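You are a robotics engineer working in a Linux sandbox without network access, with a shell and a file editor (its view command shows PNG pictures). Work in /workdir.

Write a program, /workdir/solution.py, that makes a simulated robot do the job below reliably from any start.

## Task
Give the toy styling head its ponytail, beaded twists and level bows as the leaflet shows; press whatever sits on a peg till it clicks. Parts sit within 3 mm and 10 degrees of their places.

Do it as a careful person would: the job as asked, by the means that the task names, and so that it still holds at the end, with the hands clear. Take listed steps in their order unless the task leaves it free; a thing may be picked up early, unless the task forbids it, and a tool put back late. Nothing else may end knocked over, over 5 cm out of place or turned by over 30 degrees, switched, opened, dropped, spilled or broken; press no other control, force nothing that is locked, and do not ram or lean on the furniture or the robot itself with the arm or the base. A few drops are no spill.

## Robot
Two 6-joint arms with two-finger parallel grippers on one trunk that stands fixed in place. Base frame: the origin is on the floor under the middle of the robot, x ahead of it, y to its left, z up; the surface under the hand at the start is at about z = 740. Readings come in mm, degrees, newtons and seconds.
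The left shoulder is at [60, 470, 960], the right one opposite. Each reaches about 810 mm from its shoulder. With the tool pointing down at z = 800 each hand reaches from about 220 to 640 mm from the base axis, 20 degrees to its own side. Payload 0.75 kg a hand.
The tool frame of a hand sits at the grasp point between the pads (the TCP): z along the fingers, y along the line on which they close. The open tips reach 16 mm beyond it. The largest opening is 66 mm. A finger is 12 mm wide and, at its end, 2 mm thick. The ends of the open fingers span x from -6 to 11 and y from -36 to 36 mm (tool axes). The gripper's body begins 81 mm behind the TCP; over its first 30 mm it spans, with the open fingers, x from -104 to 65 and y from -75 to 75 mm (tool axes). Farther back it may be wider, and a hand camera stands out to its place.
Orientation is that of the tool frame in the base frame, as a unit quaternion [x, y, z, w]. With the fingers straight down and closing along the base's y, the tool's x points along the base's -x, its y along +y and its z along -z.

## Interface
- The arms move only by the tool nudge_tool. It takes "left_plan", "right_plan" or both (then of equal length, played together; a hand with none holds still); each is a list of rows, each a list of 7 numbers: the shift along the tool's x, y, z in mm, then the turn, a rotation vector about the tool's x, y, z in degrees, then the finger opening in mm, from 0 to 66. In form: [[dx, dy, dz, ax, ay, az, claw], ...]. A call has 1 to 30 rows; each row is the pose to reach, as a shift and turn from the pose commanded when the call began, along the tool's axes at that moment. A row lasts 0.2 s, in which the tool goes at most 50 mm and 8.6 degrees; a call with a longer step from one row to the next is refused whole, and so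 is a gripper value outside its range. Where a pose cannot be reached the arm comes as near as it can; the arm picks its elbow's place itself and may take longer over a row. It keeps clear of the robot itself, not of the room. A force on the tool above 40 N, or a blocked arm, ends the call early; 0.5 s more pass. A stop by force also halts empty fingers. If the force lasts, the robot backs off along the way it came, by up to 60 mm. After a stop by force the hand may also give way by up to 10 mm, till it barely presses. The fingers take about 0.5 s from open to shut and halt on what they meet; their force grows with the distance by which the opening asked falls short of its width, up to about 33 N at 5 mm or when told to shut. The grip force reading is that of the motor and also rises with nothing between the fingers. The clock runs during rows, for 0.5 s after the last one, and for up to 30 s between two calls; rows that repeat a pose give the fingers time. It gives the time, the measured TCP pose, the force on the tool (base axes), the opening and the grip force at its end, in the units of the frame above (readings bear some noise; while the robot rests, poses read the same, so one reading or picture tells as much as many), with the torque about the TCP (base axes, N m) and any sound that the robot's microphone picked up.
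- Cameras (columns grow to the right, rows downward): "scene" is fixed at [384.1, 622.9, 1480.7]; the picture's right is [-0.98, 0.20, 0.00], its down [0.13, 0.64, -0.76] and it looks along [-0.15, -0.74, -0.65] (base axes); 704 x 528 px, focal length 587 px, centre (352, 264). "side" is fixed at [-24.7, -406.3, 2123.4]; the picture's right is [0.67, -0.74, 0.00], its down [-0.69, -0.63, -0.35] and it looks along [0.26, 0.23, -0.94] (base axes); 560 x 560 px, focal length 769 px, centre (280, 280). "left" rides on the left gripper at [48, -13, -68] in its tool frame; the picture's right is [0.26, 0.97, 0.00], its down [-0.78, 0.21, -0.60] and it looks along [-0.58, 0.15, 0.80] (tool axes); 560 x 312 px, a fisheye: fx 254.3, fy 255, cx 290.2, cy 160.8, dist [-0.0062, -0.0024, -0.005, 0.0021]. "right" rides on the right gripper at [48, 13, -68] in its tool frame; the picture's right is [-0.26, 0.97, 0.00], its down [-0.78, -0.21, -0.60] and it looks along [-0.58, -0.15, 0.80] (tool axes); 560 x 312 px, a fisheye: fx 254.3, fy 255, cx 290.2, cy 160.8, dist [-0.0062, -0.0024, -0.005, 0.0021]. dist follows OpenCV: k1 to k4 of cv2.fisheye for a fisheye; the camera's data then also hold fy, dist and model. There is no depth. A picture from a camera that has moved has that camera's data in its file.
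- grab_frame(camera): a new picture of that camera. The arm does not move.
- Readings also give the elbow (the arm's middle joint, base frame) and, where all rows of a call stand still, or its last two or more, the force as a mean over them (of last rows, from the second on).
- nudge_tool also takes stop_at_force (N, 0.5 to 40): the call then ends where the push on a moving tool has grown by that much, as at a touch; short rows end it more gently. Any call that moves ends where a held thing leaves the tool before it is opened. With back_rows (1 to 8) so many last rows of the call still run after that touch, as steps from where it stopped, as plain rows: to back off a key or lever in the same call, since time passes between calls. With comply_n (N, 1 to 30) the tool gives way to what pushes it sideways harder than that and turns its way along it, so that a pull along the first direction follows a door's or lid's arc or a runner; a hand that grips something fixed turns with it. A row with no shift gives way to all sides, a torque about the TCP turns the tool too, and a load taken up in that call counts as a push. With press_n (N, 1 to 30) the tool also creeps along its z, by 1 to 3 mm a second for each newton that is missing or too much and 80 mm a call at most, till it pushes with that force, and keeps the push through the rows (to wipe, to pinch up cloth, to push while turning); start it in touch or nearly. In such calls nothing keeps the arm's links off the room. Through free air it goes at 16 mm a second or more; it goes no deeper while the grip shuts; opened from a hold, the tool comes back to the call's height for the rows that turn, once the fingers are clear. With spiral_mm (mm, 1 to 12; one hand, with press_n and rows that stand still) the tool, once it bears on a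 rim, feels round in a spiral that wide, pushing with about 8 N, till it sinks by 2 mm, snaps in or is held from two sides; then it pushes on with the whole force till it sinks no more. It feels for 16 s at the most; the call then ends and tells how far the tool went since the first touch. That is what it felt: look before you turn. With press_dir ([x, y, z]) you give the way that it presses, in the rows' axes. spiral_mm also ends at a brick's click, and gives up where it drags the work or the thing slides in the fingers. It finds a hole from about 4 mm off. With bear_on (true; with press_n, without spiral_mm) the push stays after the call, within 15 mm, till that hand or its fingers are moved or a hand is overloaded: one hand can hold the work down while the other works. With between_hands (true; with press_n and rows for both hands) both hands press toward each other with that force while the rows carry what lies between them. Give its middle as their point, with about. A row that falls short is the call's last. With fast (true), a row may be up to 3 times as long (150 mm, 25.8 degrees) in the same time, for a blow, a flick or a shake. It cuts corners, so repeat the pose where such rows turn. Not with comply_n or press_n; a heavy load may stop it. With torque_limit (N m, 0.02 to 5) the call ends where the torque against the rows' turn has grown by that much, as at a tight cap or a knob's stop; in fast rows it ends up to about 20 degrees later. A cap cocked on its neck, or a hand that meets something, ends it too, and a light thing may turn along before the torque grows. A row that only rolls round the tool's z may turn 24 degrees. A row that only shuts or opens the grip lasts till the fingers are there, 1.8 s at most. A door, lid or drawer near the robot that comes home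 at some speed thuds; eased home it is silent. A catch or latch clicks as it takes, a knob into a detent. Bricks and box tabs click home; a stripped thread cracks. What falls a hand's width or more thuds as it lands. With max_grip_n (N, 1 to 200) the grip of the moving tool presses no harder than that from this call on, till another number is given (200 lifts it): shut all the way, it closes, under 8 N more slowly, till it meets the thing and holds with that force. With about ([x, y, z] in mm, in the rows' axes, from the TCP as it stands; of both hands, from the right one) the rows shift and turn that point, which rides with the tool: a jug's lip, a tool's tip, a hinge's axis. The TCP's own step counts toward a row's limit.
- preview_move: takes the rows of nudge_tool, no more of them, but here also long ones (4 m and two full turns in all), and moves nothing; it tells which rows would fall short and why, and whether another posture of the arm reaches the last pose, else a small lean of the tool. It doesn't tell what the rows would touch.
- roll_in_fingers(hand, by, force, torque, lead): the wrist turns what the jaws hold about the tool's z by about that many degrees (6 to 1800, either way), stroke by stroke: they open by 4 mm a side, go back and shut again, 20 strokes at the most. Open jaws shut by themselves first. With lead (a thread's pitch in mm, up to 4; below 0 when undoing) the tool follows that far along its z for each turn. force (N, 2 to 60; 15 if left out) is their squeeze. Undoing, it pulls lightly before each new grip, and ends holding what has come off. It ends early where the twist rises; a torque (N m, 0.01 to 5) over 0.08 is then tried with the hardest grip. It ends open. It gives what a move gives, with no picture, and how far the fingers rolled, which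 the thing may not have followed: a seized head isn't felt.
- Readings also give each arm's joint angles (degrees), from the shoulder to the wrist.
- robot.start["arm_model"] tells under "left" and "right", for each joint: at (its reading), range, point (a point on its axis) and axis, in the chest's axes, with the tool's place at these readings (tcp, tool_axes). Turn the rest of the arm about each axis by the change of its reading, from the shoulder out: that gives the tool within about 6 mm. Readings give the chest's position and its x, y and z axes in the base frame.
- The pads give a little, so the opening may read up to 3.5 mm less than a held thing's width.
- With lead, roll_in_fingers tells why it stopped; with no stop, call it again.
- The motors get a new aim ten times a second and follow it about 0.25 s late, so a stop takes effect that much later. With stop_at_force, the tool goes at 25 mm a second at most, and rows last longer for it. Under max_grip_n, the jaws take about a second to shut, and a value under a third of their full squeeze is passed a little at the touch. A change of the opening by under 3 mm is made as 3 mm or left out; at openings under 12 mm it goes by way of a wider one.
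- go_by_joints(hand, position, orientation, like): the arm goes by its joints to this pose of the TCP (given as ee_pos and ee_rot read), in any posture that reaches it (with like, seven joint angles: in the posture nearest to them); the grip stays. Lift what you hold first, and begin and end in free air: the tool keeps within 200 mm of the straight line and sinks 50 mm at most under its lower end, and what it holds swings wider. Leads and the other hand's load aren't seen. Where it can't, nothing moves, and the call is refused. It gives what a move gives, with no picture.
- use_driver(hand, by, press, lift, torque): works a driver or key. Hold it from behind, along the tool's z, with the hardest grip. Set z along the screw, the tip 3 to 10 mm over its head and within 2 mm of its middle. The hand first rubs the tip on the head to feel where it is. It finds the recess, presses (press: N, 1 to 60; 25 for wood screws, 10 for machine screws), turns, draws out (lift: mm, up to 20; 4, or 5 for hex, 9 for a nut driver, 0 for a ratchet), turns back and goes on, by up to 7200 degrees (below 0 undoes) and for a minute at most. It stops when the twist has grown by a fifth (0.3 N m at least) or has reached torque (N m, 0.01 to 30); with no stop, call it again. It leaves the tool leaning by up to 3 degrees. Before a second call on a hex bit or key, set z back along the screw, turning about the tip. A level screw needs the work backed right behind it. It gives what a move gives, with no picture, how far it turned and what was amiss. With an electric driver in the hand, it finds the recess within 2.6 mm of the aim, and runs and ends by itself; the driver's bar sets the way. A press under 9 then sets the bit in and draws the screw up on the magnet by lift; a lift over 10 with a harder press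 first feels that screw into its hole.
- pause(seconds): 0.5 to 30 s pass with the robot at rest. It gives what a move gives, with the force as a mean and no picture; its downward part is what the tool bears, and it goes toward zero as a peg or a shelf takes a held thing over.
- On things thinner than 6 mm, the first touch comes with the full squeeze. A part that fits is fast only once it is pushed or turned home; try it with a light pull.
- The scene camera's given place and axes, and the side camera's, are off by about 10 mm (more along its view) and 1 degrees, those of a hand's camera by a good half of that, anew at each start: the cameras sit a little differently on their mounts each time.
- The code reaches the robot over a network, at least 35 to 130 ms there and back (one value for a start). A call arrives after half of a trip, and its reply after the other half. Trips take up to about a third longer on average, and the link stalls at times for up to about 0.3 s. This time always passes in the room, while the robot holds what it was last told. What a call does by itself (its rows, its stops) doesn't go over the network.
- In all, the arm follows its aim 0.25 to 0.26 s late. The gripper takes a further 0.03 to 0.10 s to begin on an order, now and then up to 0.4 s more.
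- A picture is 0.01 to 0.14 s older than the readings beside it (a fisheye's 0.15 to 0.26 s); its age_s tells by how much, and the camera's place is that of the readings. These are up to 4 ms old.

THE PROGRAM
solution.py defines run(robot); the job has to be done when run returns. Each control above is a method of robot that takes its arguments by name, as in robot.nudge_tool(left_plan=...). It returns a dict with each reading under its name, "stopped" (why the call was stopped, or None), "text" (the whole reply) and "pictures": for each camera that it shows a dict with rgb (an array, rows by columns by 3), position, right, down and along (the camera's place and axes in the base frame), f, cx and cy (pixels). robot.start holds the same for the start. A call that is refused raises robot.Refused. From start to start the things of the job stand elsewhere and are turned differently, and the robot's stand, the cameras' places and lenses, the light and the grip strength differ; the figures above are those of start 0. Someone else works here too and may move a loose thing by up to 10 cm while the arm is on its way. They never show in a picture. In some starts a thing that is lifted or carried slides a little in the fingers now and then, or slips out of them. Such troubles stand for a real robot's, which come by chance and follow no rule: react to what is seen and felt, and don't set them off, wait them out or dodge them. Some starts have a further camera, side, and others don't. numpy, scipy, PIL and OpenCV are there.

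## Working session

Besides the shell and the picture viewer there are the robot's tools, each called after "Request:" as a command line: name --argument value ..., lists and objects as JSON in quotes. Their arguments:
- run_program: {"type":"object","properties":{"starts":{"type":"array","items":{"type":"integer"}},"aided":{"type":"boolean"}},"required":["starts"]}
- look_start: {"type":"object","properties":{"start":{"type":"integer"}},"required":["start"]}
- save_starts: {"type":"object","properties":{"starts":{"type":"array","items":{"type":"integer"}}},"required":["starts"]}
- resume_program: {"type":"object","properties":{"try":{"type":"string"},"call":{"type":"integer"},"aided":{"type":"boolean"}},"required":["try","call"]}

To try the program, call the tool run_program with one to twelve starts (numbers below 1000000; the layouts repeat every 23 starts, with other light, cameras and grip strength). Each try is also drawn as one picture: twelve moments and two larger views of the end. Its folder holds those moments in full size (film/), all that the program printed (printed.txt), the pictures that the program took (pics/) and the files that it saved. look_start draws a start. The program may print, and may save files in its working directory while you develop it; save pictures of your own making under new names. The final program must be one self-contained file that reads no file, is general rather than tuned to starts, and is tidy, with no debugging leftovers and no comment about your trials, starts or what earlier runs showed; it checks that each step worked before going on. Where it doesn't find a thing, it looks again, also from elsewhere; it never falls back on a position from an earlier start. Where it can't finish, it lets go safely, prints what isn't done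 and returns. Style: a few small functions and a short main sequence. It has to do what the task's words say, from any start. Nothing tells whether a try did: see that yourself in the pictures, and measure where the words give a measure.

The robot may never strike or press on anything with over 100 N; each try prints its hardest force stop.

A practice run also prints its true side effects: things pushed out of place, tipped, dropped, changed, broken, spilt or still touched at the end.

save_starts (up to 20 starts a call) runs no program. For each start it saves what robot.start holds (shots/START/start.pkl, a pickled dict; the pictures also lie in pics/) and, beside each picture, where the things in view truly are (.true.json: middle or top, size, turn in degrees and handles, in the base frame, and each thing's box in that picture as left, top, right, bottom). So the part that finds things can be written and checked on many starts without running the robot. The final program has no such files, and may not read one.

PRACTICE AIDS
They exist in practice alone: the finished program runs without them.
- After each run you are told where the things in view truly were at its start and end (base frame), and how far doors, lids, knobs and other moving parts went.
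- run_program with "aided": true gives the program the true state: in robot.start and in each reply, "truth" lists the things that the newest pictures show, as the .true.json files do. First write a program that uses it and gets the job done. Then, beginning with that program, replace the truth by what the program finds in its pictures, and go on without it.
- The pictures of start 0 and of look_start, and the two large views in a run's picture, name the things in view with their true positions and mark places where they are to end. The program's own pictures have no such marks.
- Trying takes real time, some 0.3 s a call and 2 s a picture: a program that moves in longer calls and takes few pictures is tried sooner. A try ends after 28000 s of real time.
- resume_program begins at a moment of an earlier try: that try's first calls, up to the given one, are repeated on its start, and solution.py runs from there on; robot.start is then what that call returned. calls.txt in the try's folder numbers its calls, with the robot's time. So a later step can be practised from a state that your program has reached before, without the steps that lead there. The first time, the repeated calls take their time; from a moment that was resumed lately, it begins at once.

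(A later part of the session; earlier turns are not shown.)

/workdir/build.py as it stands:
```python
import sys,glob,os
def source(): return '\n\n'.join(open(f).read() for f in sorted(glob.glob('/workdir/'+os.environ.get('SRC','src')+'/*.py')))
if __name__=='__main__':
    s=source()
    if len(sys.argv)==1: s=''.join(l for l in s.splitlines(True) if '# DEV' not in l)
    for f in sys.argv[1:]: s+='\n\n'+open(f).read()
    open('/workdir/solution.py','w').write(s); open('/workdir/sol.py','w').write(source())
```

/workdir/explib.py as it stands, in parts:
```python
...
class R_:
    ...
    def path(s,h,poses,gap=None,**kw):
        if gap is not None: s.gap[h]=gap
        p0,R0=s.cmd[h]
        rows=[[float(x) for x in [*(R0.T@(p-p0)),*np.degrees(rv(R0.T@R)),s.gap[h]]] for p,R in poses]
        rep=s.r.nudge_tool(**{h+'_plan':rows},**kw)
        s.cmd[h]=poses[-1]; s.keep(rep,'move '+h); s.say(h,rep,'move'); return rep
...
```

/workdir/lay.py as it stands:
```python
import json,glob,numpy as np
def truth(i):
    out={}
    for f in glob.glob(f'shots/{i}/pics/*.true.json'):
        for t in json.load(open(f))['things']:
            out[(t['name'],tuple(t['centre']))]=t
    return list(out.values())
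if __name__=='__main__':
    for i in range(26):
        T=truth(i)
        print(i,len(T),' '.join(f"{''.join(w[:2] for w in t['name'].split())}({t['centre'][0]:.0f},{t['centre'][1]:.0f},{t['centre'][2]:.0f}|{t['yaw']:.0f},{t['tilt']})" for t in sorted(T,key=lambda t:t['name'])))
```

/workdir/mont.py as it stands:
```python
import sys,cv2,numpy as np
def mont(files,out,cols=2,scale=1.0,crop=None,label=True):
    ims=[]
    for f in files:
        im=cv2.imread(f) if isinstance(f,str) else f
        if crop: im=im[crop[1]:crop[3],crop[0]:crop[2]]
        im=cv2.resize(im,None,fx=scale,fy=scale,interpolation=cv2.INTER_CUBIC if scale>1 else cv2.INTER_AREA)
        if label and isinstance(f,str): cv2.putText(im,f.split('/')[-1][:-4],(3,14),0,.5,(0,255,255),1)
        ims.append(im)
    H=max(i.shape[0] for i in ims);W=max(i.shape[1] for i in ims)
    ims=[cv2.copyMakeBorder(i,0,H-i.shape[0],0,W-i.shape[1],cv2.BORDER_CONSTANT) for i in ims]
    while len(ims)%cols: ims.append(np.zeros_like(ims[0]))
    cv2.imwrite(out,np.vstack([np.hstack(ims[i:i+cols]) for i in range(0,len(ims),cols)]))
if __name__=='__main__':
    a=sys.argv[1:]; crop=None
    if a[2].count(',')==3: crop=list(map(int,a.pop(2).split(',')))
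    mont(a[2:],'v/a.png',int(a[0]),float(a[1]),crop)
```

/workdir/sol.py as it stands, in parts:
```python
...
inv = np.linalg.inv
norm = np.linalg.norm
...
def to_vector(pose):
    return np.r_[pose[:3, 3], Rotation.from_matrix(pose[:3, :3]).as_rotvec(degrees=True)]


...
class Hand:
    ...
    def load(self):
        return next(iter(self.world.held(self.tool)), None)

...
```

```bash
cd /workdir && grep -l "slipped" runs/*/notes.txt runs/*/printed.txt 2>/dev/null; grep -H "swivel" runs/0[12]*/notes.txt; grep -h ": " runs/019*/notes.txt runs/02*/notes.txt | sed 's/^[^:]*: //' | cut -c1-70 | sort | uniq -c | sort -rn; python3 - <<'EOF'
import sys; sys.path.insert(0,'/workdir')
from tools import *
for f in sorted(glob.glob('ds/*.pkl')):
    prev=None; out=[]
    for e in pickle.load(open(f,'rb')):
        h=[b for b in e['bodies'] if b[1]=='tool']
        if not h: prev=None; continue
        b=h[0]; T=inv(e['eye'])@b[4]
        if prev is not None and prev[0]==b[0]:
            d=to_vector(inv(prev[1])@T)
            if norm(d[:3])>1.3 or norm(d[3:5])>4 or (b[2] or 0)<(prev[2] or 0)-.3: out.append(f"{e['n']}(+{e['n']-prev[3]}){b[0]}:{norm(d[:3]):.1f}mm/{norm(d[3:5]):.0f}d/{b[2] or 0:.2f}")
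        prev=b[0],T,b[2],e['n']
    print(f[3:8],*out)
EOF
```

```text
runs/015_start4/notes.txt
runs/020_start52/notes.txt
runs/015_start2/notes.txt:   swivel 0.5 0.5 0.0
runs/015_start2/notes.txt:   swivel 0.57 0.57 0.0
runs/015_start2/notes.txt:   swivel 0.56 0.56 0.0
runs/015_start2/notes.txt:   swivel 0.48 0.49 -6.0
runs/015_start2/notes.txt:   swivel 0.56 0.56 0.0
runs/015_start2/notes.txt:   swivel 0.54 0.57 -6.0
runs/015_start2/notes.txt:   swivel 0.48 0.55 -12.0
runs/015_start2/notes.txt:   swivel 0.59 0.59 -0.0
runs/015_start2/notes.txt:   swivel 0.51 0.54 -6.0
runs/015_start2/notes.txt:   swivel 0.57 0.57 -0.0
runs/015_start21/notes.txt:   swivel 0.31 0.4 -54.0
runs/015_start21/notes.txt:   swivel 0.57 0.57 6.0
runs/015_start21/notes.txt:   swivel 0.46 0.48 6.0
runs/015_start21/notes.txt:   swivel 0.44 0.44 0.0
runs/015_start21/notes.txt:   swivel 0.41 0.43 -54.0
runs/015_start21/notes.txt:   swivel 0.47 0.47 0.0
runs/015_start21/notes.txt:   swivel 0.58 0.75 -12.0
runs/015_start4/notes.txt:   swivel 0.26 0.33 -30.0
runs/015_start4/notes.txt:   swivel 0.56 0.59 6.0
runs/015_start4/notes.txt:   swivel 0.49 0.52 6.0
runs/017_start2/notes.txt:   swivel 0.48 0.48 0.0
runs/017_start2/notes.txt:   swivel 0.55 0.55 0.0
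runs/017_start2/notes.txt:   swivel 0.54 0.54 -0.0
runs/017_start2/notes.txt:   swivel 0.48 0.49 -6.0
runs/017_start2/notes.txt:   swivel 0.48 0.48 6.0
runs/017_start2/notes.txt:   swivel 0.59 0.59 -0.0
runs/017_start2/notes.txt:   swivel 0.48 0.58 -12.0
runs/017_start2/notes.txt:   swivel 0.51 0.51 0.0
runs/017_start2/notes.txt:   swivel 0.56 0.56 -0.0
runs/017_start21/notes.txt:   swivel 0.32 0.36 -54.0
runs/017_start21/notes.txt:   swivel 0.56 0.58 6.0
runs/017_start21/notes.txt:   swivel 0.46 0.46 0.0
runs/017_start21/notes.txt:   swivel 0.58 0.72 42.0
runs/017_start21/notes.txt:   swivel 0.53 0.65 -6.0
runs/017_start21/notes.txt:   swivel 0.43 0.46 -6.0
runs/017_start21/notes.txt:   swivel 0.35 0.48 -12.0
runs/017_start21/notes.txt:   swivel 0.43 0.5 -6.0
runs/017_start21/notes.txt:   swivel 0.41 0.42 -6.0
runs/017_start21/notes.txt:   swivel 0.48 0.48 0.0
runs/017_start21/notes.txt:   swivel 0.42 0.52 -48.0
runs/017_start21/notes.txt:   swivel 0.44 0.46 -54.0
runs/017_start21/notes.txt:   swivel 0.22 0.38 -18.0
runs/017_start21/notes.txt:   swivel 0.39 0.53 -54.0
runs/017_start21/notes.txt:   swivel 0.33 0.47 -36.0
runs/017_start4/notes.txt:   swivel 0.23 0.37 -60.0
runs/017_start4/notes.txt:   swivel 0.54 0.6 6.0
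runs/017_start4/notes.txt:   swivel 0.55 0.57 6.0
runs/017_start4/notes.txt:   swivel 0.48 1.0 54.0
runs/018_start1/notes.txt:   swivel 0.58 0.63 6.0
runs/018_start1/notes.txt:   swivel 0.26 0.48 6.0
runs/018_start1/notes.txt:   swivel 0.41 0.47 6.0
runs/018_start1/notes.txt:   swivel 0.55 0.55 0.0
runs/018_start1/notes.txt:   swivel 0.45 0.45 -0.0
runs/018_start1/notes.txt:   swivel 0.46 0.46 0.0
runs/018_start1/notes.txt:   swivel 0.53 0.56 6.0
runs/018_start1/notes.txt:   swivel 0.53 0.53 6.0
runs/018_start1/notes.txt:   swivel 0.3 0.55 -18.0
runs/018_start1/notes.txt:   swivel 0.3 0.54 -18.0
runs/018_start4/notes.txt:   swivel 0.59 0.61 12.0
runs/018_start4/notes.txt:   swivel 0.25 0.39 -54.0
runs/018_start4/notes.txt:   swivel 0.51 0.56 12.0
runs/018_start4/notes.txt:   swivel 0.55 0.55 0.0
runs/018_start4/notes.txt:   swivel 0.55 0.55 -12.0
runs/018_start4/notes.txt:   swivel 0.53 0.54 -12.0
runs/018_start5/notes.txt:   swivel 0.49 0.54 6.0
runs/018_start5/notes.txt:   swivel 0.58 0.61 6.0
runs/018_start5/notes.txt:   swivel 0.56 0.58 6.0
runs/018_start5/notes.txt:   swivel 0.33 0.88 18.0
runs/018_start5/notes.txt:   swivel 0.58 0.58 0.0
runs/018_start6/notes.txt:   swivel 0.56 0.56 0.0
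runs/018_start6/notes.txt:   swivel 0.4 0.49 -60.0
runs/018_start6/notes.txt:   swivel 0.45 0.46 -18.0
runs/018_start6/notes.txt:   swivel 0.43 0.43 0.0
runs/018_start6/notes.txt:   swivel 0.53 0.53 0.0
runs/018_start6/notes.txt:   swivel 0.43 0.43 0.0
runs/018_start6/notes.txt:   swivel 0.45 0.45 0.0
runs/018_start7/notes.txt:   swivel 0.55 0.55 0.0
runs/018_start7/notes.txt:   swivel 0.52 0.52 -0.0
runs/018_start7/notes.txt:   swivel 0.52 0.52 -0.0
runs/018_start7/notes.txt:   swivel 0.52 0.52 0.0
runs/018_start7/notes.txt:   swivel 0.41 0.41 -0.0
runs/018_start7/notes.txt:   swivel 0.47 0.47 0.0
runs/018_start8/notes.txt:   swivel 0.53 0.53 0.0
runs/018_start8/notes.txt:   swivel 0.34 0.59 12.0
runs/018_start8/notes.txt:   swivel 0.42 0.49 -6.0
runs/018_start8/notes.txt:   swivel 0.44 0.49 -6.0
runs/018_start8/notes.txt:   swivel 0.56 0.56 -0.0
runs/018_start8/notes.txt:   swivel 0.44 0.69 -30.0
runs/019_start32/notes.txt:   swivel 0.57 0.64 12.0
runs/019_start32/notes.txt:   swivel 0.55 0.6 6.0
runs/019_start33/notes.txt:   swivel 0.5 0.52 12.0
runs/019_start33/notes.txt:   swivel 0.34 0.56 6.0
runs/019_start33/notes.txt:   swivel 0.29 0.44 -12.0
runs/019_start33/notes.txt:   swivel 0.31 0.46 -12.0
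runs/019_start33/notes.txt:   swivel 0.38 0.51 -24.0
runs/019_start33/notes.txt:   swivel 0.48 0.56 6.0
runs/019_start33/notes.txt:   swivel 0.51 0.55 6.0
runs/019_start33/notes.txt:   swivel 0.6 0.6 0.0
runs/019_start34/notes.txt:   swivel 0.58 0.6 6.0
runs/019_start34/notes.txt:   swivel 0.55 0.55 -0.0
runs/019_start36/notes.txt:   swivel 0.45 0.57 12.0
runs/019_start36/notes.txt:   swivel 0.51 0.64 -54.0
runs/019_start36/notes.txt:   swivel 0.57 0.62 -36.0
runs/019_start36/notes.txt:   swivel 0.57 0.65 -60.0
runs/019_start36/notes.txt:   swivel 0.52 0.52 -0.0
runs/019_start36/notes.txt:   swivel 0.55 0.58 6.0
runs/019_start37/notes.txt:   swivel 0.58 0.6 12.0
runs/019_start37/notes.txt:   swivel 0.57 0.6 6.0
runs/019_start37/notes.txt:   swivel 0.29 0.52 -18.0
runs/019_start37/notes.txt:   swivel 0.38 0.55 -18.0
runs/019_start37/notes.txt:   swivel 0.41 0.56 -18.0
runs/019_start37/notes.txt:   swivel 0.51 0.55 -6.0
runs/019_start37/notes.txt:   swivel 0.43 0.52 -24.0
runs/019_start37/notes.txt:   swivel 0.42 0.54 -12.0
runs/019_start37/notes.txt:   swivel 0.41 0.66 -24.0
runs/019_start38/notes.txt:   swivel 0.51 0.57 6.0
runs/019_start38/notes.txt:   swivel 0.43 0.46 12.0
runs/019_start38/notes.txt:   swivel 0.46 0.47 12.0
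runs/019_start38/notes.txt:   swivel 0.57 0.57 0.0
runs/019_start38/notes.txt:   swivel 0.45 0.45 0.0
runs/019_start38/notes.txt:   swivel 0.46 0.46 -0.0
runs/019_start39/notes.txt:   swivel 0.52 0.57 -6.0
runs/019_start39/notes.txt:   swivel 0.27 0.38 -36.0
runs/019_start39/notes.txt:   swivel 0.47 0.5 -6.0
runs/019_start39/notes.txt:   swivel 0.56 0.56 -0.0
runs/019_start39/notes.txt:   swivel 0.55 0.55 -0.0
runs/019_start40/notes.txt:   swivel 0.57 0.66 -36.0
runs/019_start40/notes.txt:   swivel 0.59 0.59 -0.0
runs/019_start40/notes.txt:   swivel 0.58 0.58 -0.0
runs/019_start40/notes.txt:   swivel 0.59 0.59 0.0
runs/019_start40/notes.txt:   swivel 0.6 0.6 -0.0
runs/019_start40/notes.txt:   swivel 0.57 0.57 0.0
runs/019_start41/notes.txt:   swivel 0.45 0.58 -36.0
runs/019_start41/notes.txt:   swivel 0.39 0.51 -60.0
runs/019_start41/notes.txt:   swivel 0.49 0.73 -60.0
runs/019_start45/notes.txt:   swivel 0.55 0.64 6.0
runs/019_start45/notes.txt:   swivel 0.35 0.87 54.0
runs/019_start45/notes.txt:   swivel 0.35 0.45 -12.0
runs/019_start45/notes.txt:   swivel 0.56 0.66 -12.0
runs/019_start45/notes.txt:   swivel 0.48 0.49 -18.0
runs/019_start45/notes.txt:   swivel 0.38 0.39 -12.0
runs/019_start45/notes.txt:   swivel 0.37 0.42 -30.0
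runs/020_start68/notes.txt:   swivel 0.56 0.82 24.0
runs/022_start51/notes.txt:   swivel 1.0 -42
runs/023_start68/notes.txt:   swivel 0.98 48
     23 the part is no longer where it was
      6 the part cannot be brought there as it is held
      6 the fingers did not close on the part as meant
      4 the hand does not get to the part
      4 stem, scrunchie, ring, puff, pink twist, blue twist, white bead, white
      4 pink twist, blue twist, white bead, white bead, purple bead, purple be
      3 the part does not go onto its pin
      2 something is in the way
      2 row 1 (row 1: the arm would meet the robot's body; short by 6.0 mm and
      1 the part slipped out of the fingers
      1 row 3 (row 3: the arm would meet the robot's body; short by 5.0 mm and
20_35 7(+3)finger:1.9mm/0d/0.74 13(+2)finger:0.0mm/0d/0.01 16(+3)finger:5.0mm/1d/0.77 19(+3)finger:5.0mm/0d/1.00 27(+2)finger:0.1mm/0d/0.04 30(+3)finger:5.8mm/0d/0.75 35(+3)finger:5.7mm/1d/0.87 43(+3)finger:0.0mm/0d/0.00 65(+4)finger:5.9mm/1d/0.71 73(+3)finger:0.0mm/0d/0.00 95(+4)finger:5.9mm/1d/0.75 103(+3)finger:0.0mm/0d/0.00 122(+3)finger:5.9mm/1d/0.75 130(+3)finger:0.0mm/0d/0.00 146(+3)finger:5.9mm/1d/0.76 154(+3)finger:0.0mm/0d/0.00 176(+5)finger:6.0mm/1d/0.38 184(+3)finger:0.1mm/0d/0.00 217(+3)finger:0.0mm/0d/0.00 227(+3)finger:5.8mm/1d/0.22 235(+3)finger:0.0mm/0d/0.00 257(+3)finger:5.8mm/1d/0.27 286(+4)finger:5.9mm/1d/0.37 293(+3)finger:0.0mm/0d/0.00 311(+3)finger:5.9mm/1d/0.00 318(+3)finger:0.0mm/0d/0.00 336(+3)finger:5.9mm/1d/0.70 344(+3)finger:0.0mm/0d/0.00 364(+4)finger:5.9mm/1d/0.26 372(+3)finger:0.0mm/0d/0.00 393(+3)finger:0.0mm/0d/0.00 424(+3)finger:0.0mm/0d/0.00 434(+3)finger:5.9mm/1d/0.60 441(+3)finger:0.0mm/0d/0.00 457(+3)finger:5.9mm/1d/0.19 466(+3)finger:0.0mm/0d/0.00
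20_41 11(+2)finger:0.0mm/0d/0.58 13(+2)finger:0.0mm/0d/0.27 16(+3)finger:4.6mm/1d/0.97 19(+3)finger:4.6mm/1d/0.97 26(+2)finger:0.0mm/0d/0.56 31(+3)finger:4.5mm/1d/0.95 38(+2)finger:0.1mm/0d/0.67 43(+3)finger:4.9mm/1d/0.98 50(+2)finger:0.0mm/0d/0.54 55(+3)finger:5.0mm/1d/0.81 68(+3)finger:0.0mm/0d/0.00 100(+3)finger:0.0mm/0d/0.00 129(+3)finger:0.0mm/0d/0.00 152(+2)finger:0.0mm/0d/0.65 155(+3)finger:0.0mm/0d/0.00 175(+3)finger:5.1mm/1d/0.63 183(+3)finger:0.1mm/0d/0.00 210(+4)finger:5.2mm/1d/0.68 218(+3)finger:0.0mm/0d/0.00 245(+3)finger:0.0mm/0d/0.00 257(+4)finger:5.2mm/1d/0.29 265(+3)finger:0.0mm/0d/0.00 291(+4)finger:5.2mm/1d/0.79 331(+4)finger:5.2mm/1d/1.00 340(+2)finger:0.0mm/0d/0.12 343(+3)finger:5.2mm/1d/0.75 375(+3)finger:0.0mm/0d/0.00 397(+3)finger:5.2mm/1d/0.58 406(+3)finger:0.0mm/0d/0.00 425(+3)finger:5.3mm/1d/0.77 434(+3)finger:0.0mm/0d/0.00 455(+4)finger:5.2mm/1d/0.98 462(+3)finger:0.0mm/0d/0.00 541(+3)finger:5.3mm/1d/0.64 550(+3)finger:0.0mm/0d/0.00 575(+3)finger:0.0mm/0d/0.00 605(+3)finger:0.0mm/0d/0.56 608(+3)finger:0.0mm/0d/0.00
20_42 13(+2)finger:0.0mm/0d/0.22 16(+3)finger:8.6mm/1d/0.83 19(+3)finger:8.6mm/1d/1.00 28(+2)finger:0.0mm/0d/0.32 31(+3)finger:8.6mm/1d/0.78 34(+3)finger:0.3mm/0d/0.22 39(+3)finger:8.6mm/1d/0.90 48(+3)finger:0.0mm/0d/0.00 92(+4)finger:8.8mm/1d/0.45 101(+3)finger:0.0mm/0d/0.00 127(+4)finger:0.0mm/0d/0.27 154(+3)finger:0.0mm/0d/0.00 172(+3)finger:8.7mm/1d/0.71 180(+3)finger:0.0mm/0d/0.00 204(+4)finger:8.7mm/1d/0.28 252(+2)finger:0.0mm/0d/0.44 255(+3)finger:0.0mm/0d/0.00 267(+4)finger:8.7mm/1d/0.57 274(+3)finger:0.0mm/0d/0.00 294(+3)finger:8.8mm/1d/0.00 326(+3)finger:8.7mm/1d/0.89 333(+3)finger:0.0mm/0d/0.00 353(+3)finger:8.7mm/1d/0.00 382(+3)finger:8.7mm/1d/0.84 389(+3)finger:0.0mm/0d/0.00 408(+3)finger:8.6mm/1d/0.25 416(+3)finger:0.0mm/0d/0.00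 448(+2)finger:0.0mm/0d/0.57 451(+3)finger:0.0mm/0d/0.00 476(+3)finger:8.7mm/1d/0.90 485(+3)finger:0.0mm/0d/0.00 497(+4)finger:8.8mm/1d/0.69 505(+3)finger:0.0mm/0d/0.00
20_43 7(+3)finger:1.5mm/0d/0.93 19(+2)finger:0.0mm/0d/0.01 22(+3)finger:10.3mm/0d/0.99 25(+3)finger:10.4mm/0d/0.88 33(+3)finger:0.0mm/0d/0.00 54(+3)finger:10.4mm/0d/0.87 62(+3)finger:0.0mm/0d/0.00 83(+3)finger:10.4mm/0d/0.83 90(+3)finger:0.0mm/0d/0.00 110(+4)finger:10.4mm/0d/0.91 114(+2)finger:0.0mm/0d/0.55 117(+3)finger:0.0mm/0d/0.00 133(+3)finger:0.0mm/0d/0.63 141(+3)finger:0.1mm/0d/0.00 172(+3)finger:0.0mm/0d/0.00 194(+4)finger:10.4mm/1d/0.64 203(+3)finger:0.0mm/0d/0.00 223(+3)finger:10.4mm/1d/0.73 232(+3)finger:0.0mm/0d/0.00 265(+3)finger:10.4mm/1d/0.92 272(+3)finger:0.0mm/0d/0.00 290(+3)finger:10.3mm/1d/0.26 301(+3)finger:0.0mm/0d/0.00 320(+3)finger:10.3mm/1d/0.92 327(+3)finger:0.0mm/0d/0.00 362(+3)finger:10.3mm/1d/0.44 369(+3)finger:0.0mm/0d/0.00 387(+3)finger:10.3mm/1d/0.97 394(+3)finger:0.0mm/0d/0.00 410(+4)finger:10.3mm/1d/0.60 419(+3)finger:0.0mm/0d/0.00
20_56 13(+2)finger:0.0mm/0d/0.08 18(+3)finger:14.2mm/1d/0.74 21(+3)finger:14.1mm/1d/0.77 29(+3)finger:0.0mm/0d/0.00 52(+3)finger:13.3mm/1d/0.93 61(+3)finger:0.0mm/0d/0.00 83(+3)finger:13.5mm/1d/0.97 89(+4)finger:0.0mm/0d/0.60 92(+3)finger:0.0mm/0d/0.00 110(+3)finger:13.4mm/1d/0.99 116(+4)finger:0.0mm/0d/0.65 119(+3)finger:0.0mm/0d/0.00 138(+4)finger:13.3mm/1d/0.87 145(+3)finger:0.0mm/0d/0.00 168(+4)finger:13.4mm/1d/0.34 176(+3)finger:0.1mm/0d/0.00 212(+4)finger:13.3mm/1d/0.64 219(+3)finger:0.0mm/0d/0.00 239(+4)finger:13.3mm/1d/0.95 247(+3)finger:0.0mm/0d/0.00 269(+3)finger:13.4mm/1d/0.80 278(+3)finger:0.0mm/0d/0.00 296(+3)finger:13.4mm/1d/0.79 304(+3)finger:0.0mm/0d/0.00 324(+3)finger:13.5mm/1d/0.98 328(+2)finger:0.0mm/0d/0.64 331(+3)finger:0.0mm/0d/0.00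 352(+3)finger:13.5mm/1d/0.80 359(+3)finger:0.0mm/0d/0.00 389(+3)finger:0.0mm/0d/0.00 399(+3)finger:13.5mm/1d/0.79 406(+3)finger:0.0mm/0d/0.00 423(+3)finger:13.5mm/1d/0.65 430(+3)finger:0.0mm/0d/0.00
20_61 6(+2)finger:1.7mm/0d/1.00 13(+2)finger:0.1mm/0d/0.60 18(+3)finger:12.9mm/1d/0.89 21(+3)finger:0.1mm/0d/0.55 29(+4)finger:13.1mm/1d/0.85 33(+2)finger:0.0mm/0d/0.39 36(+3)finger:0.1mm/0d/0.00 64(+3)finger:13.1mm/1d/0.62 73(+3)finger:0.0mm/0d/0.00 100(+3)finger:0.0mm/0d/0.00 125(+3)finger:0.0mm/0d/0.00 140(+2)finger:0.1mm/0d/0.40 148(+3)finger:0.0mm/0d/0.00 176(+3)finger:0.0mm/0d/0.00 199(+4)finger:13.1mm/1d/0.23 206(+3)finger:0.0mm/0d/0.00 234(+3)finger:13.0mm/1d/0.93 241(+3)finger:0.0mm/0d/0.00 261(+3)finger:13.0mm/1d/0.77 269(+3)finger:0.0mm/0d/0.00 287(+3)finger:13.0mm/1d/0.78 294(+3)finger:0.0mm/0d/0.00 312(+3)finger:13.0mm/1d/0.96 319(+3)finger:0.0mm/0d/0.00 346(+3)finger:0.0mm/0d/0.00 357(+4)finger:13.1mm/1d/0.79 364(+3)finger:0.0mm/0d/0.00 383(+4)finger:13.1mm/1d/0.89 391(+3)finger:0.0mm/0d/0.00 410(+3)finger:0.0mm/0d/0.00 424(+3)finger:13.1mm/1d/0.99 433(+3)finger:0.0mm/0d/0.00
20_63 7(+3)finger:3.9mm/1d/0.97 22(+3)finger:16.3mm/1d/0.89 24(+2)finger:0.1mm/0d/0.50 31(+3)finger:0.0mm/0d/0.00 60(+3)finger:0.1mm/0d/0.00 84(+4)finger:16.4mm/1d/0.38 91(+3)finger:0.0mm/0d/0.00 113(+4)finger:16.4mm/1d/0.68 123(+3)finger:0.0mm/0d/0.00 144(+4)finger:16.5mm/1d/0.93 152(+3)finger:0.1mm/0d/0.00 185(+4)finger:16.3mm/1d/0.23 214(+3)finger:16.3mm/1d/0.27 224(+3)finger:0.0mm/0d/0.00 246(+4)finger:16.3mm/1d/0.46 253(+3)finger:0.0mm/0d/0.00 289(+4)finger:16.2mm/1d/0.00 296(+3)finger:0.0mm/0d/0.00 314(+3)finger:16.2mm/1d/0.78 323(+3)finger:0.0mm/0d/0.00 343(+3)finger:16.2mm/1d/0.66 351(+3)finger:0.0mm/0d/0.00 386(+3)finger:0.0mm/0d/0.00 397(+4)finger:16.3mm/1d/0.58 405(+3)finger:0.0mm/0d/0.00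 438(+3)finger:0.0mm/0d/0.04 457(+4)finger:16.3mm/1d/0.38 465(+3)finger:0.1mm/0d/0.00 500(+3)finger:0.0mm/0d/0.00 512(+4)finger:16.3mm/1d/0.22 522(+3)finger:0.0mm/0d/0.00
20_68 15(+2)finger:0.0mm/0d/0.05 18(+3)finger:10.2mm/1d/0.84 21(+3)finger:0.8mm/0d/0.37 28(+3)finger:9.7mm/0d/0.78 37(+3)finger:0.1mm/0d/0.00 59(+4)finger:9.6mm/0d/0.62 67(+3)finger:0.0mm/0d/0.00 89(+2)finger:0.2mm/0d/0.10 121(+3)finger:0.0mm/0d/0.00 139(+3)finger:9.3mm/0d/0.92 147(+3)finger:0.0mm/0d/0.00 160(+4)finger:9.2mm/0d/0.26 194(+3)finger:0.0mm/0d/0.00 217(+4)finger:9.2mm/0d/0.65 225(+3)finger:0.0mm/0d/0.00 245(+3)finger:9.2mm/0d/0.25 252(+3)finger:0.0mm/0d/0.00 279(+3)finger:9.1mm/0d/0.91 286(+3)finger:0.0mm/0d/0.00 306(+4)finger:9.1mm/0d/0.40 315(+3)finger:0.0mm/0d/0.00 334(+3)finger:9.1mm/0d/0.67 343(+3)finger:0.0mm/0d/0.00 360(+3)finger:9.1mm/0d/0.00 396(+3)finger:9.0mm/0d/1.00 404(+3)finger:0.0mm/0d/0.00 424(+3)finger:9.1mm/0d/0.69 431(+3)finger:0.0mm/0d/0.00 450(+3)finger:0.1mm/0d/0.00
22_26 15(+2)finger:0.0mm/0d/0.04 18(+3)finger:12.1mm/1d/0.67 30(+3)finger:11.9mm/1d/0.99 37(+3)finger:11.9mm/1d/0.78 45(+2)finger:0.0mm/0d/0.36 48(+3)finger:0.1mm/0d/0.00 58(+3)finger:11.8mm/1d/0.59 67(+3)finger:0.1mm/0d/0.00 99(+3)finger:0.0mm/0d/0.00 130(+3)finger:0.0mm/0d/0.00 151(+4)finger:11.9mm/1d/1.00 160(+3)finger:0.0mm/0d/0.00 170(+3)finger:11.9mm/1d/0.41 179(+3)finger:0.0mm/0d/0.00 197(+3)finger:12.0mm/1d/0.86 210(+3)finger:12.1mm/1d/0.83 217(+2)finger:0.0mm/0d/0.70 219(+2)finger:0.0mm/0d/0.07 222(+3)finger:12.1mm/1d/0.65 232(+3)finger:12.2mm/1d/0.94 241(+3)finger:0.0mm/0d/0.00 259(+3)finger:0.0mm/0d/0.00 316(+4)finger:12.0mm/1d/0.26 326(+3)finger:0.0mm/0d/0.00 354(+4)finger:11.9mm/1d/0.45 364(+3)finger:0.0mm/0d/0.00 383(+3)finger:12.0mm/1d/0.35 392(+3)finger:0.0mm/0d/0.00 416(+4)finger:11.9mm/1d/0.20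 424(+3)finger:0.0mm/0d/0.00 462(+3)finger:12.0mm/1d/0.27 470(+3)finger:0.0mm/0d/0.00 490(+3)finger:11.9mm/1d/0.83 499(+3)finger:0.0mm/0d/0.00 535(+3)finger:11.9mm/1d/0.20 543(+3)finger:0.0mm/0d/0.00 642(+2)finger:0.0mm/0d/0.30 649(+3)finger:0.0mm/0d/0.00 674(+4)finger:11.9mm/1d/0.32 682(+3)finger:0.0mm/0d/0.00 698(+4)finger:11.9mm/1d/0.61 706(+3)finger:0.0mm/0d/0.00
22_46 18(+3)finger:18.5mm/1d/0.98 21(+3)finger:0.1mm/0d/0.47 32(+2)finger:0.0mm/0d/0.29 46(+3)finger:18.4mm/2d/0.51 53(+3)finger:0.0mm/0d/0.00 76(+4)finger:18.4mm/1d/0.99 83(+3)finger:0.0mm/0d/0.00 105(+3)finger:18.4mm/1d/0.94 112(+3)finger:0.0mm/0d/0.00 129(+3)finger:18.4mm/2d/0.98 137(+3)finger:0.0mm/0d/0.00 159(+3)finger:18.5mm/2d/0.57 167(+3)finger:0.0mm/0d/0.00 192(+4)finger:18.5mm/2d/0.91 200(+3)finger:0.1mm/0d/0.00 219(+4)finger:18.5mm/2d/0.48 228(+3)finger:0.0mm/0d/0.00 249(+3)finger:18.6mm/2d/0.71 256(+3)finger:0.0mm/0d/0.00 277(+3)finger:18.6mm/2d/0.68 285(+3)finger:0.0mm/0d/0.00 304(+4)finger:18.6mm/2d/0.92 312(+3)finger:0.0mm/0d/0.00 331(+3)finger:18.6mm/2d/0.58 341(+3)finger:0.0mm/0d/0.00 368(+4)finger:18.6mm/2d/0.86 373(+3)finger:0.0mm/0d/0.61 376(+3)finger:0.0mm/0d/0.00 412(+3)finger:0.0mm/0d/0.00 427(+3)finger:18.6mm/2d/0.75 435(+3)finger:0.0mm/0d/0.00 447(+4)finger:18.6mm/2d/0.88 456(+3)finger:0.0mm/0d/0.00
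22_49 13(+2)finger:0.1mm/0d/0.37 18(+3)finger:3.8mm/1d/0.63 30(+3)finger:3.7mm/1d/0.91 37(+3)finger:3.6mm/1d/0.86 47(+4)finger:0.0mm/0d/0.37 50(+3)finger:0.1mm/0d/0.00 60(+3)finger:3.6mm/1d/0.78 70(+3)finger:0.1mm/0d/0.00 98(+3)finger:0.0mm/0d/0.00 126(+3)finger:0.0mm/0d/0.00 148(+4)finger:3.6mm/1d/0.98 154(+4)finger:0.0mm/0d/0.49 157(+3)finger:0.0mm/0d/0.00 167(+3)finger:3.6mm/1d/0.50 177(+3)finger:0.0mm/0d/0.00 201(+3)finger:3.6mm/1d/0.87 216(+4)finger:3.6mm/1d/0.89 235(+2)finger:0.0mm/0d/0.33 240(+3)finger:3.6mm/1d/0.94 252(+3)finger:3.6mm/1d/0.93 260(+4)finger:0.0mm/0d/0.61 272(+2)finger:0.0mm/0d/0.28 277(+3)finger:3.6mm/1d/0.94 286(+2)finger:0.0mm/0d/0.45 292(+4)finger:0.0mm/0d/0.23 298(+6)finger:3.6mm/1d/0.76 336(+2)finger:0.0mm/0d/0.32 341(+3)finger:3.6mm/1d/0.88 353(+3)finger:3.6mm/1d/0.92 356(+3)finger:3.6mm/1d/0.91 368(+3)finger:0.0mm/0d/0.00
22_51 13(+2)finger:0.0mm/0d/0.24 16(+3)finger:7.1mm/0d/0.89 19(+3)finger:7.1mm/0d/1.00 28(+2)finger:0.0mm/0d/0.27 31(+3)finger:7.2mm/0d/0.79 36(+2)finger:0.0mm/0d/0.54 40(+4)finger:7.1mm/0d/0.98 48(+3)finger:0.1mm/0d/0.00 59(+4)finger:7.0mm/0d/0.18 68(+3)finger:0.0mm/0d/0.00 99(+3)finger:0.0mm/0d/0.00 126(+3)finger:0.0mm/0d/0.00 157(+3)finger:0.0mm/0d/0.00 179(+3)finger:7.1mm/0d/0.75 187(+3)finger:0.1mm/0d/0.00 196(+2)finger:0.0mm/0d/0.00 226(+4)finger:7.1mm/0d/0.44 233(+3)finger:0.0mm/0d/0.00 268(+4)finger:7.1mm/0d/0.67 279(+3)finger:0.0mm/0d/0.00 300(+3)finger:7.1mm/0d/0.09 308(+3)finger:0.0mm/0d/0.00 334(+3)finger:7.1mm/0d/0.95 343(+3)finger:0.0mm/0d/0.00 363(+3)finger:7.1mm/0d/0.11 371(+3)finger:0.0mm/0d/0.00 391(+3)finger:7.1mm/0d/0.81 400(+3)finger:0.0mm/0d/0.00 418(+4)finger:7.1mm/0d/0.35 425(+3)finger:0.0mm/0d/0.00 463(+3)finger:0.0mm/0d/0.00 496(+3)finger:0.0mm/0d/0.00
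22_52 7(+3)finger:1.6mm/0d/0.97 17(+2)finger:0.0mm/0d/0.70 22(+3)finger:4.2mm/0d/0.99 28(+3)finger:4.4mm/0d/0.71 35(+3)finger:0.0mm/0d/0.00 59(+4)finger:4.4mm/0d/0.60 66(+3)finger:0.0mm/0d/0.00 87(+3)finger:4.3mm/0d/0.89 94(+3)finger:0.0mm/0d/0.00 116(+3)finger:0.0mm/0d/0.00 141(+3)finger:0.0mm/0d/0.00 162(+3)finger:4.4mm/0d/0.00 169(+3)finger:0.1mm/0d/0.00 206(+4)finger:4.4mm/0d/0.72 213(+3)finger:0.0mm/0d/0.00 235(+3)finger:4.4mm/0d/0.24 242(+3)finger:0.0mm/0d/0.00 264(+3)finger:4.4mm/0d/0.72 273(+3)finger:0.0mm/0d/0.00 291(+3)finger:4.4mm/0d/0.71 298(+3)finger:0.0mm/0d/0.00 317(+3)finger:4.4mm/0d/0.85 324(+3)finger:0.0mm/0d/0.00 344(+3)finger:4.4mm/0d/0.07 374(+3)finger:4.4mm/0d/0.48 381(+3)finger:0.0mm/0d/0.00 395(+3)finger:4.4mm/0d/0.68 402(+3)finger:0.0mm/0d/0.00 412(+2)finger:0.0mm/0d/0.07 420(+3)finger:0.0mm/0d/0.00
22_60 7(+3)finger:0.7mm/0d/0.65 13(+3)finger:0.2mm/0d/0.65 17(+2)finger:0.0mm/0d/0.01 22(+3)finger:19.3mm/1d/0.83 25(+3)finger:0.2mm/0d/0.13 31(+2)finger:0.0mm/0d/0.14 68(+3)finger:0.0mm/0d/0.00 94(+5)finger:0.0mm/0d/0.01 122(+3)finger:0.0mm/0d/0.00 140(+3)finger:19.7mm/1d/0.96 145(+3)finger:0.0mm/0d/0.55 148(+3)finger:0.0mm/0d/0.00 175(+5)finger:19.7mm/1d/0.75 184(+3)finger:0.0mm/0d/0.00 209(+4)finger:19.6mm/1d/0.85 216(+3)finger:0.0mm/0d/0.00 238(+4)finger:19.7mm/1d/0.86 247(+3)finger:0.0mm/0d/0.00 267(+3)finger:19.7mm/1d/0.98 276(+3)finger:0.0mm/0d/0.00 296(+3)finger:19.7mm/1d/0.86 304(+3)finger:0.0mm/0d/0.00 323(+3)finger:19.7mm/1d/0.78 331(+3)finger:0.0mm/0d/0.00 368(+3)finger:19.6mm/1d/0.34 376(+3)finger:0.0mm/0d/0.00 411(+3)finger:0.0mm/0d/0.00 435(+2)finger:0.0mm/0d/0.11 456(+3)finger:0.0mm/0d/0.00
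22_64 11(+2)finger:0.2mm/0d/0.67 13(+2)finger:0.0mm/0d/0.15 16(+3)finger:11.9mm/1d/0.88 19(+3)finger:11.9mm/1d/0.98 26(+2)finger:0.0mm/0d/0.64 28(+2)finger:0.0mm/0d/0.15 31(+3)finger:11.9mm/1d/0.73 43(+3)finger:11.1mm/1d/1.00 50(+3)finger:11.1mm/1d/0.76 65(+3)finger:0.0mm/0d/0.00 93(+3)finger:0.0mm/0d/0.00 122(+3)finger:0.0mm/0d/0.00 146(+3)finger:0.0mm/0d/0.00 162(+3)finger:10.8mm/1d/0.74 169(+3)finger:0.1mm/0d/0.00 209(+4)finger:10.7mm/1d/0.25 216(+3)finger:0.0mm/0d/0.00 243(+3)finger:0.0mm/0d/0.00 254(+3)finger:10.7mm/1d/0.90 261(+3)finger:0.0mm/0d/0.00 283(+4)finger:10.7mm/1d/0.81 294(+3)finger:0.0mm/0d/0.00 317(+3)finger:10.7mm/1d/0.64 325(+3)finger:0.0mm/0d/0.00 344(+4)finger:10.7mm/1d/0.17 353(+3)finger:0.0mm/0d/0.00 372(+4)finger:10.7mm/1d/0.78 380(+3)finger:0.0mm/0d/0.00 399(+3)finger:10.7mm/1d/0.20 406(+3)finger:0.0mm/0d/0.00 431(+3)finger:0.0mm/0d/0.00 458(+2)finger:0.0mm/0d/0.54 465(+3)finger:0.0mm/0d/0.00
```

```bash
cd /workdir; python3 - <<'EOF' | cut -c1-300
import sys; sys.path.insert(0,'/workdir')
from tools import *
for f in sorted(glob.glob('ds/*.pkl')):
    prev=None; out=[]
    for e in pickle.load(open(f,'rb')):
        h=[b for b in e['bodies'] if b[1]=='tool' and b[0]!='finger']
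        if not h: prev=None; continue
        b=h[0]; T=inv(e['eye'])@b[4]
        if prev is not None and prev[0]==b[0]:
            d=to_vector(inv(prev[1])@T)
            if norm(d[:3])>1.5 or norm(d[3:5])>5: out.append(f"{e['n']}(+{e['n']-prev[3]}){b[0]}:{norm(d[:3]):.1f}mm/{norm(d[3:5]):.0f}d/{b[2] or 0:.2f}")
        prev=b[0],T,b[2],e['n']
    print(f[3:8],*out)
EOF
```

```text
20_35
20_41 520(+38)pink bobble:2.3mm/0d/0.90
20_42
20_43
20_56
20_61
20_63
20_68
22_26 584(+37)blue bobble:1.7mm/0d/1.00
22_46
22_49
22_51
22_52
22_60
22_64
```

```bash
cd /workdir && ls && wc -l src/*.py solution.py && cat build.py && awk 'length>120 {print FILENAME": "FNR": "length}' solution.py | head -50
```

```text
an.py
batch.py
build.py
dev.py
ds
e2.py
e3.py
ed.py
empty.py
evds.py
evds2.py
explib.py
fing.py
grip.pkl
lay.py
mkds.py
mont.py
pics
runs
shape.py
shots
sol.py
solution.py
src
src_012
src_015
src_017
src_018
src_019
src_020
src_022
src_023
start0
state.pkl
state.py
surv.sh
t1.py
t10.py
t11.py
t12.py
t13.py
t14.py
t15.py
t16.py
t17.py
t18.py
t19.py
t2.py
t20.py
t21.py
t22.py
t23.py
t24.py
t25.py
t26.py
t27.py
t28.py
t29.py
t3.py
t30.py
t31.py
t32.py
t33.py
t34.py
t35.py
t36.py
t37.py
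t38.py
t39.py
t4.py
t40.py
t41.py
t42.py
t43.py
t44.py
t5.py
t6.py
t7.py
t8.py
t9.py
t9b.py
taps.py
tools.py
tplan.py
tplan.sh
v
vis.py
x1.py
x2.py
x3.py
x4.py
x5.py
x_give.py
x_prev.py
x_tap.py
xbuild.py
   131 src/a_geom.py
   171 src/b_shapes.py
   178 src/c_vision.py
   318 src/d_world.py
   215 src/e_plan.py
   194 src/f_arm.py
   309 src/g_task.py
  1505 solution.py
  3021 total
import sys,glob,os
def source(): return '\n\n'.join(open(f).read() for f in sorted(glob.glob('/workdir/'+os.environ.get('SRC','src')+'/*.py')))
if __name__=='__main__':
    s=source()
    if len(sys.argv)==1: s=''.join(l for l in s.splitlines(True) if '# DEV' not in l)
    for f in sys.argv[1:]: s+='\n\n'+open(f).read()
    open('/workdir/solution.py','w').write(s); open('/workdir/sol.py','w').write(source())
solution.py: 225: 125
solution.py: 227: 125
solution.py: 447: 129
solution.py: 588: 129
solution.py: 632: 127
solution.py: 666: 129
solution.py: 692: 139
solution.py: 698: 122
solution.py: 813: 130
solution.py: 824: 134
solution.py: 834: 127
solution.py: 835: 129
solution.py: 918: 125
solution.py: 940: 131
solution.py: 960: 124
solution.py: 1133: 123
solution.py: 1150: 121
solution.py: 1171: 126
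solution.py: 1213: 126
solution.py: 1233: 121
solution.py: 1240: 123
solution.py: 1337: 124
solution.py: 1383: 131
solution.py: 1423: 121
solution.py: 1456: 124
```

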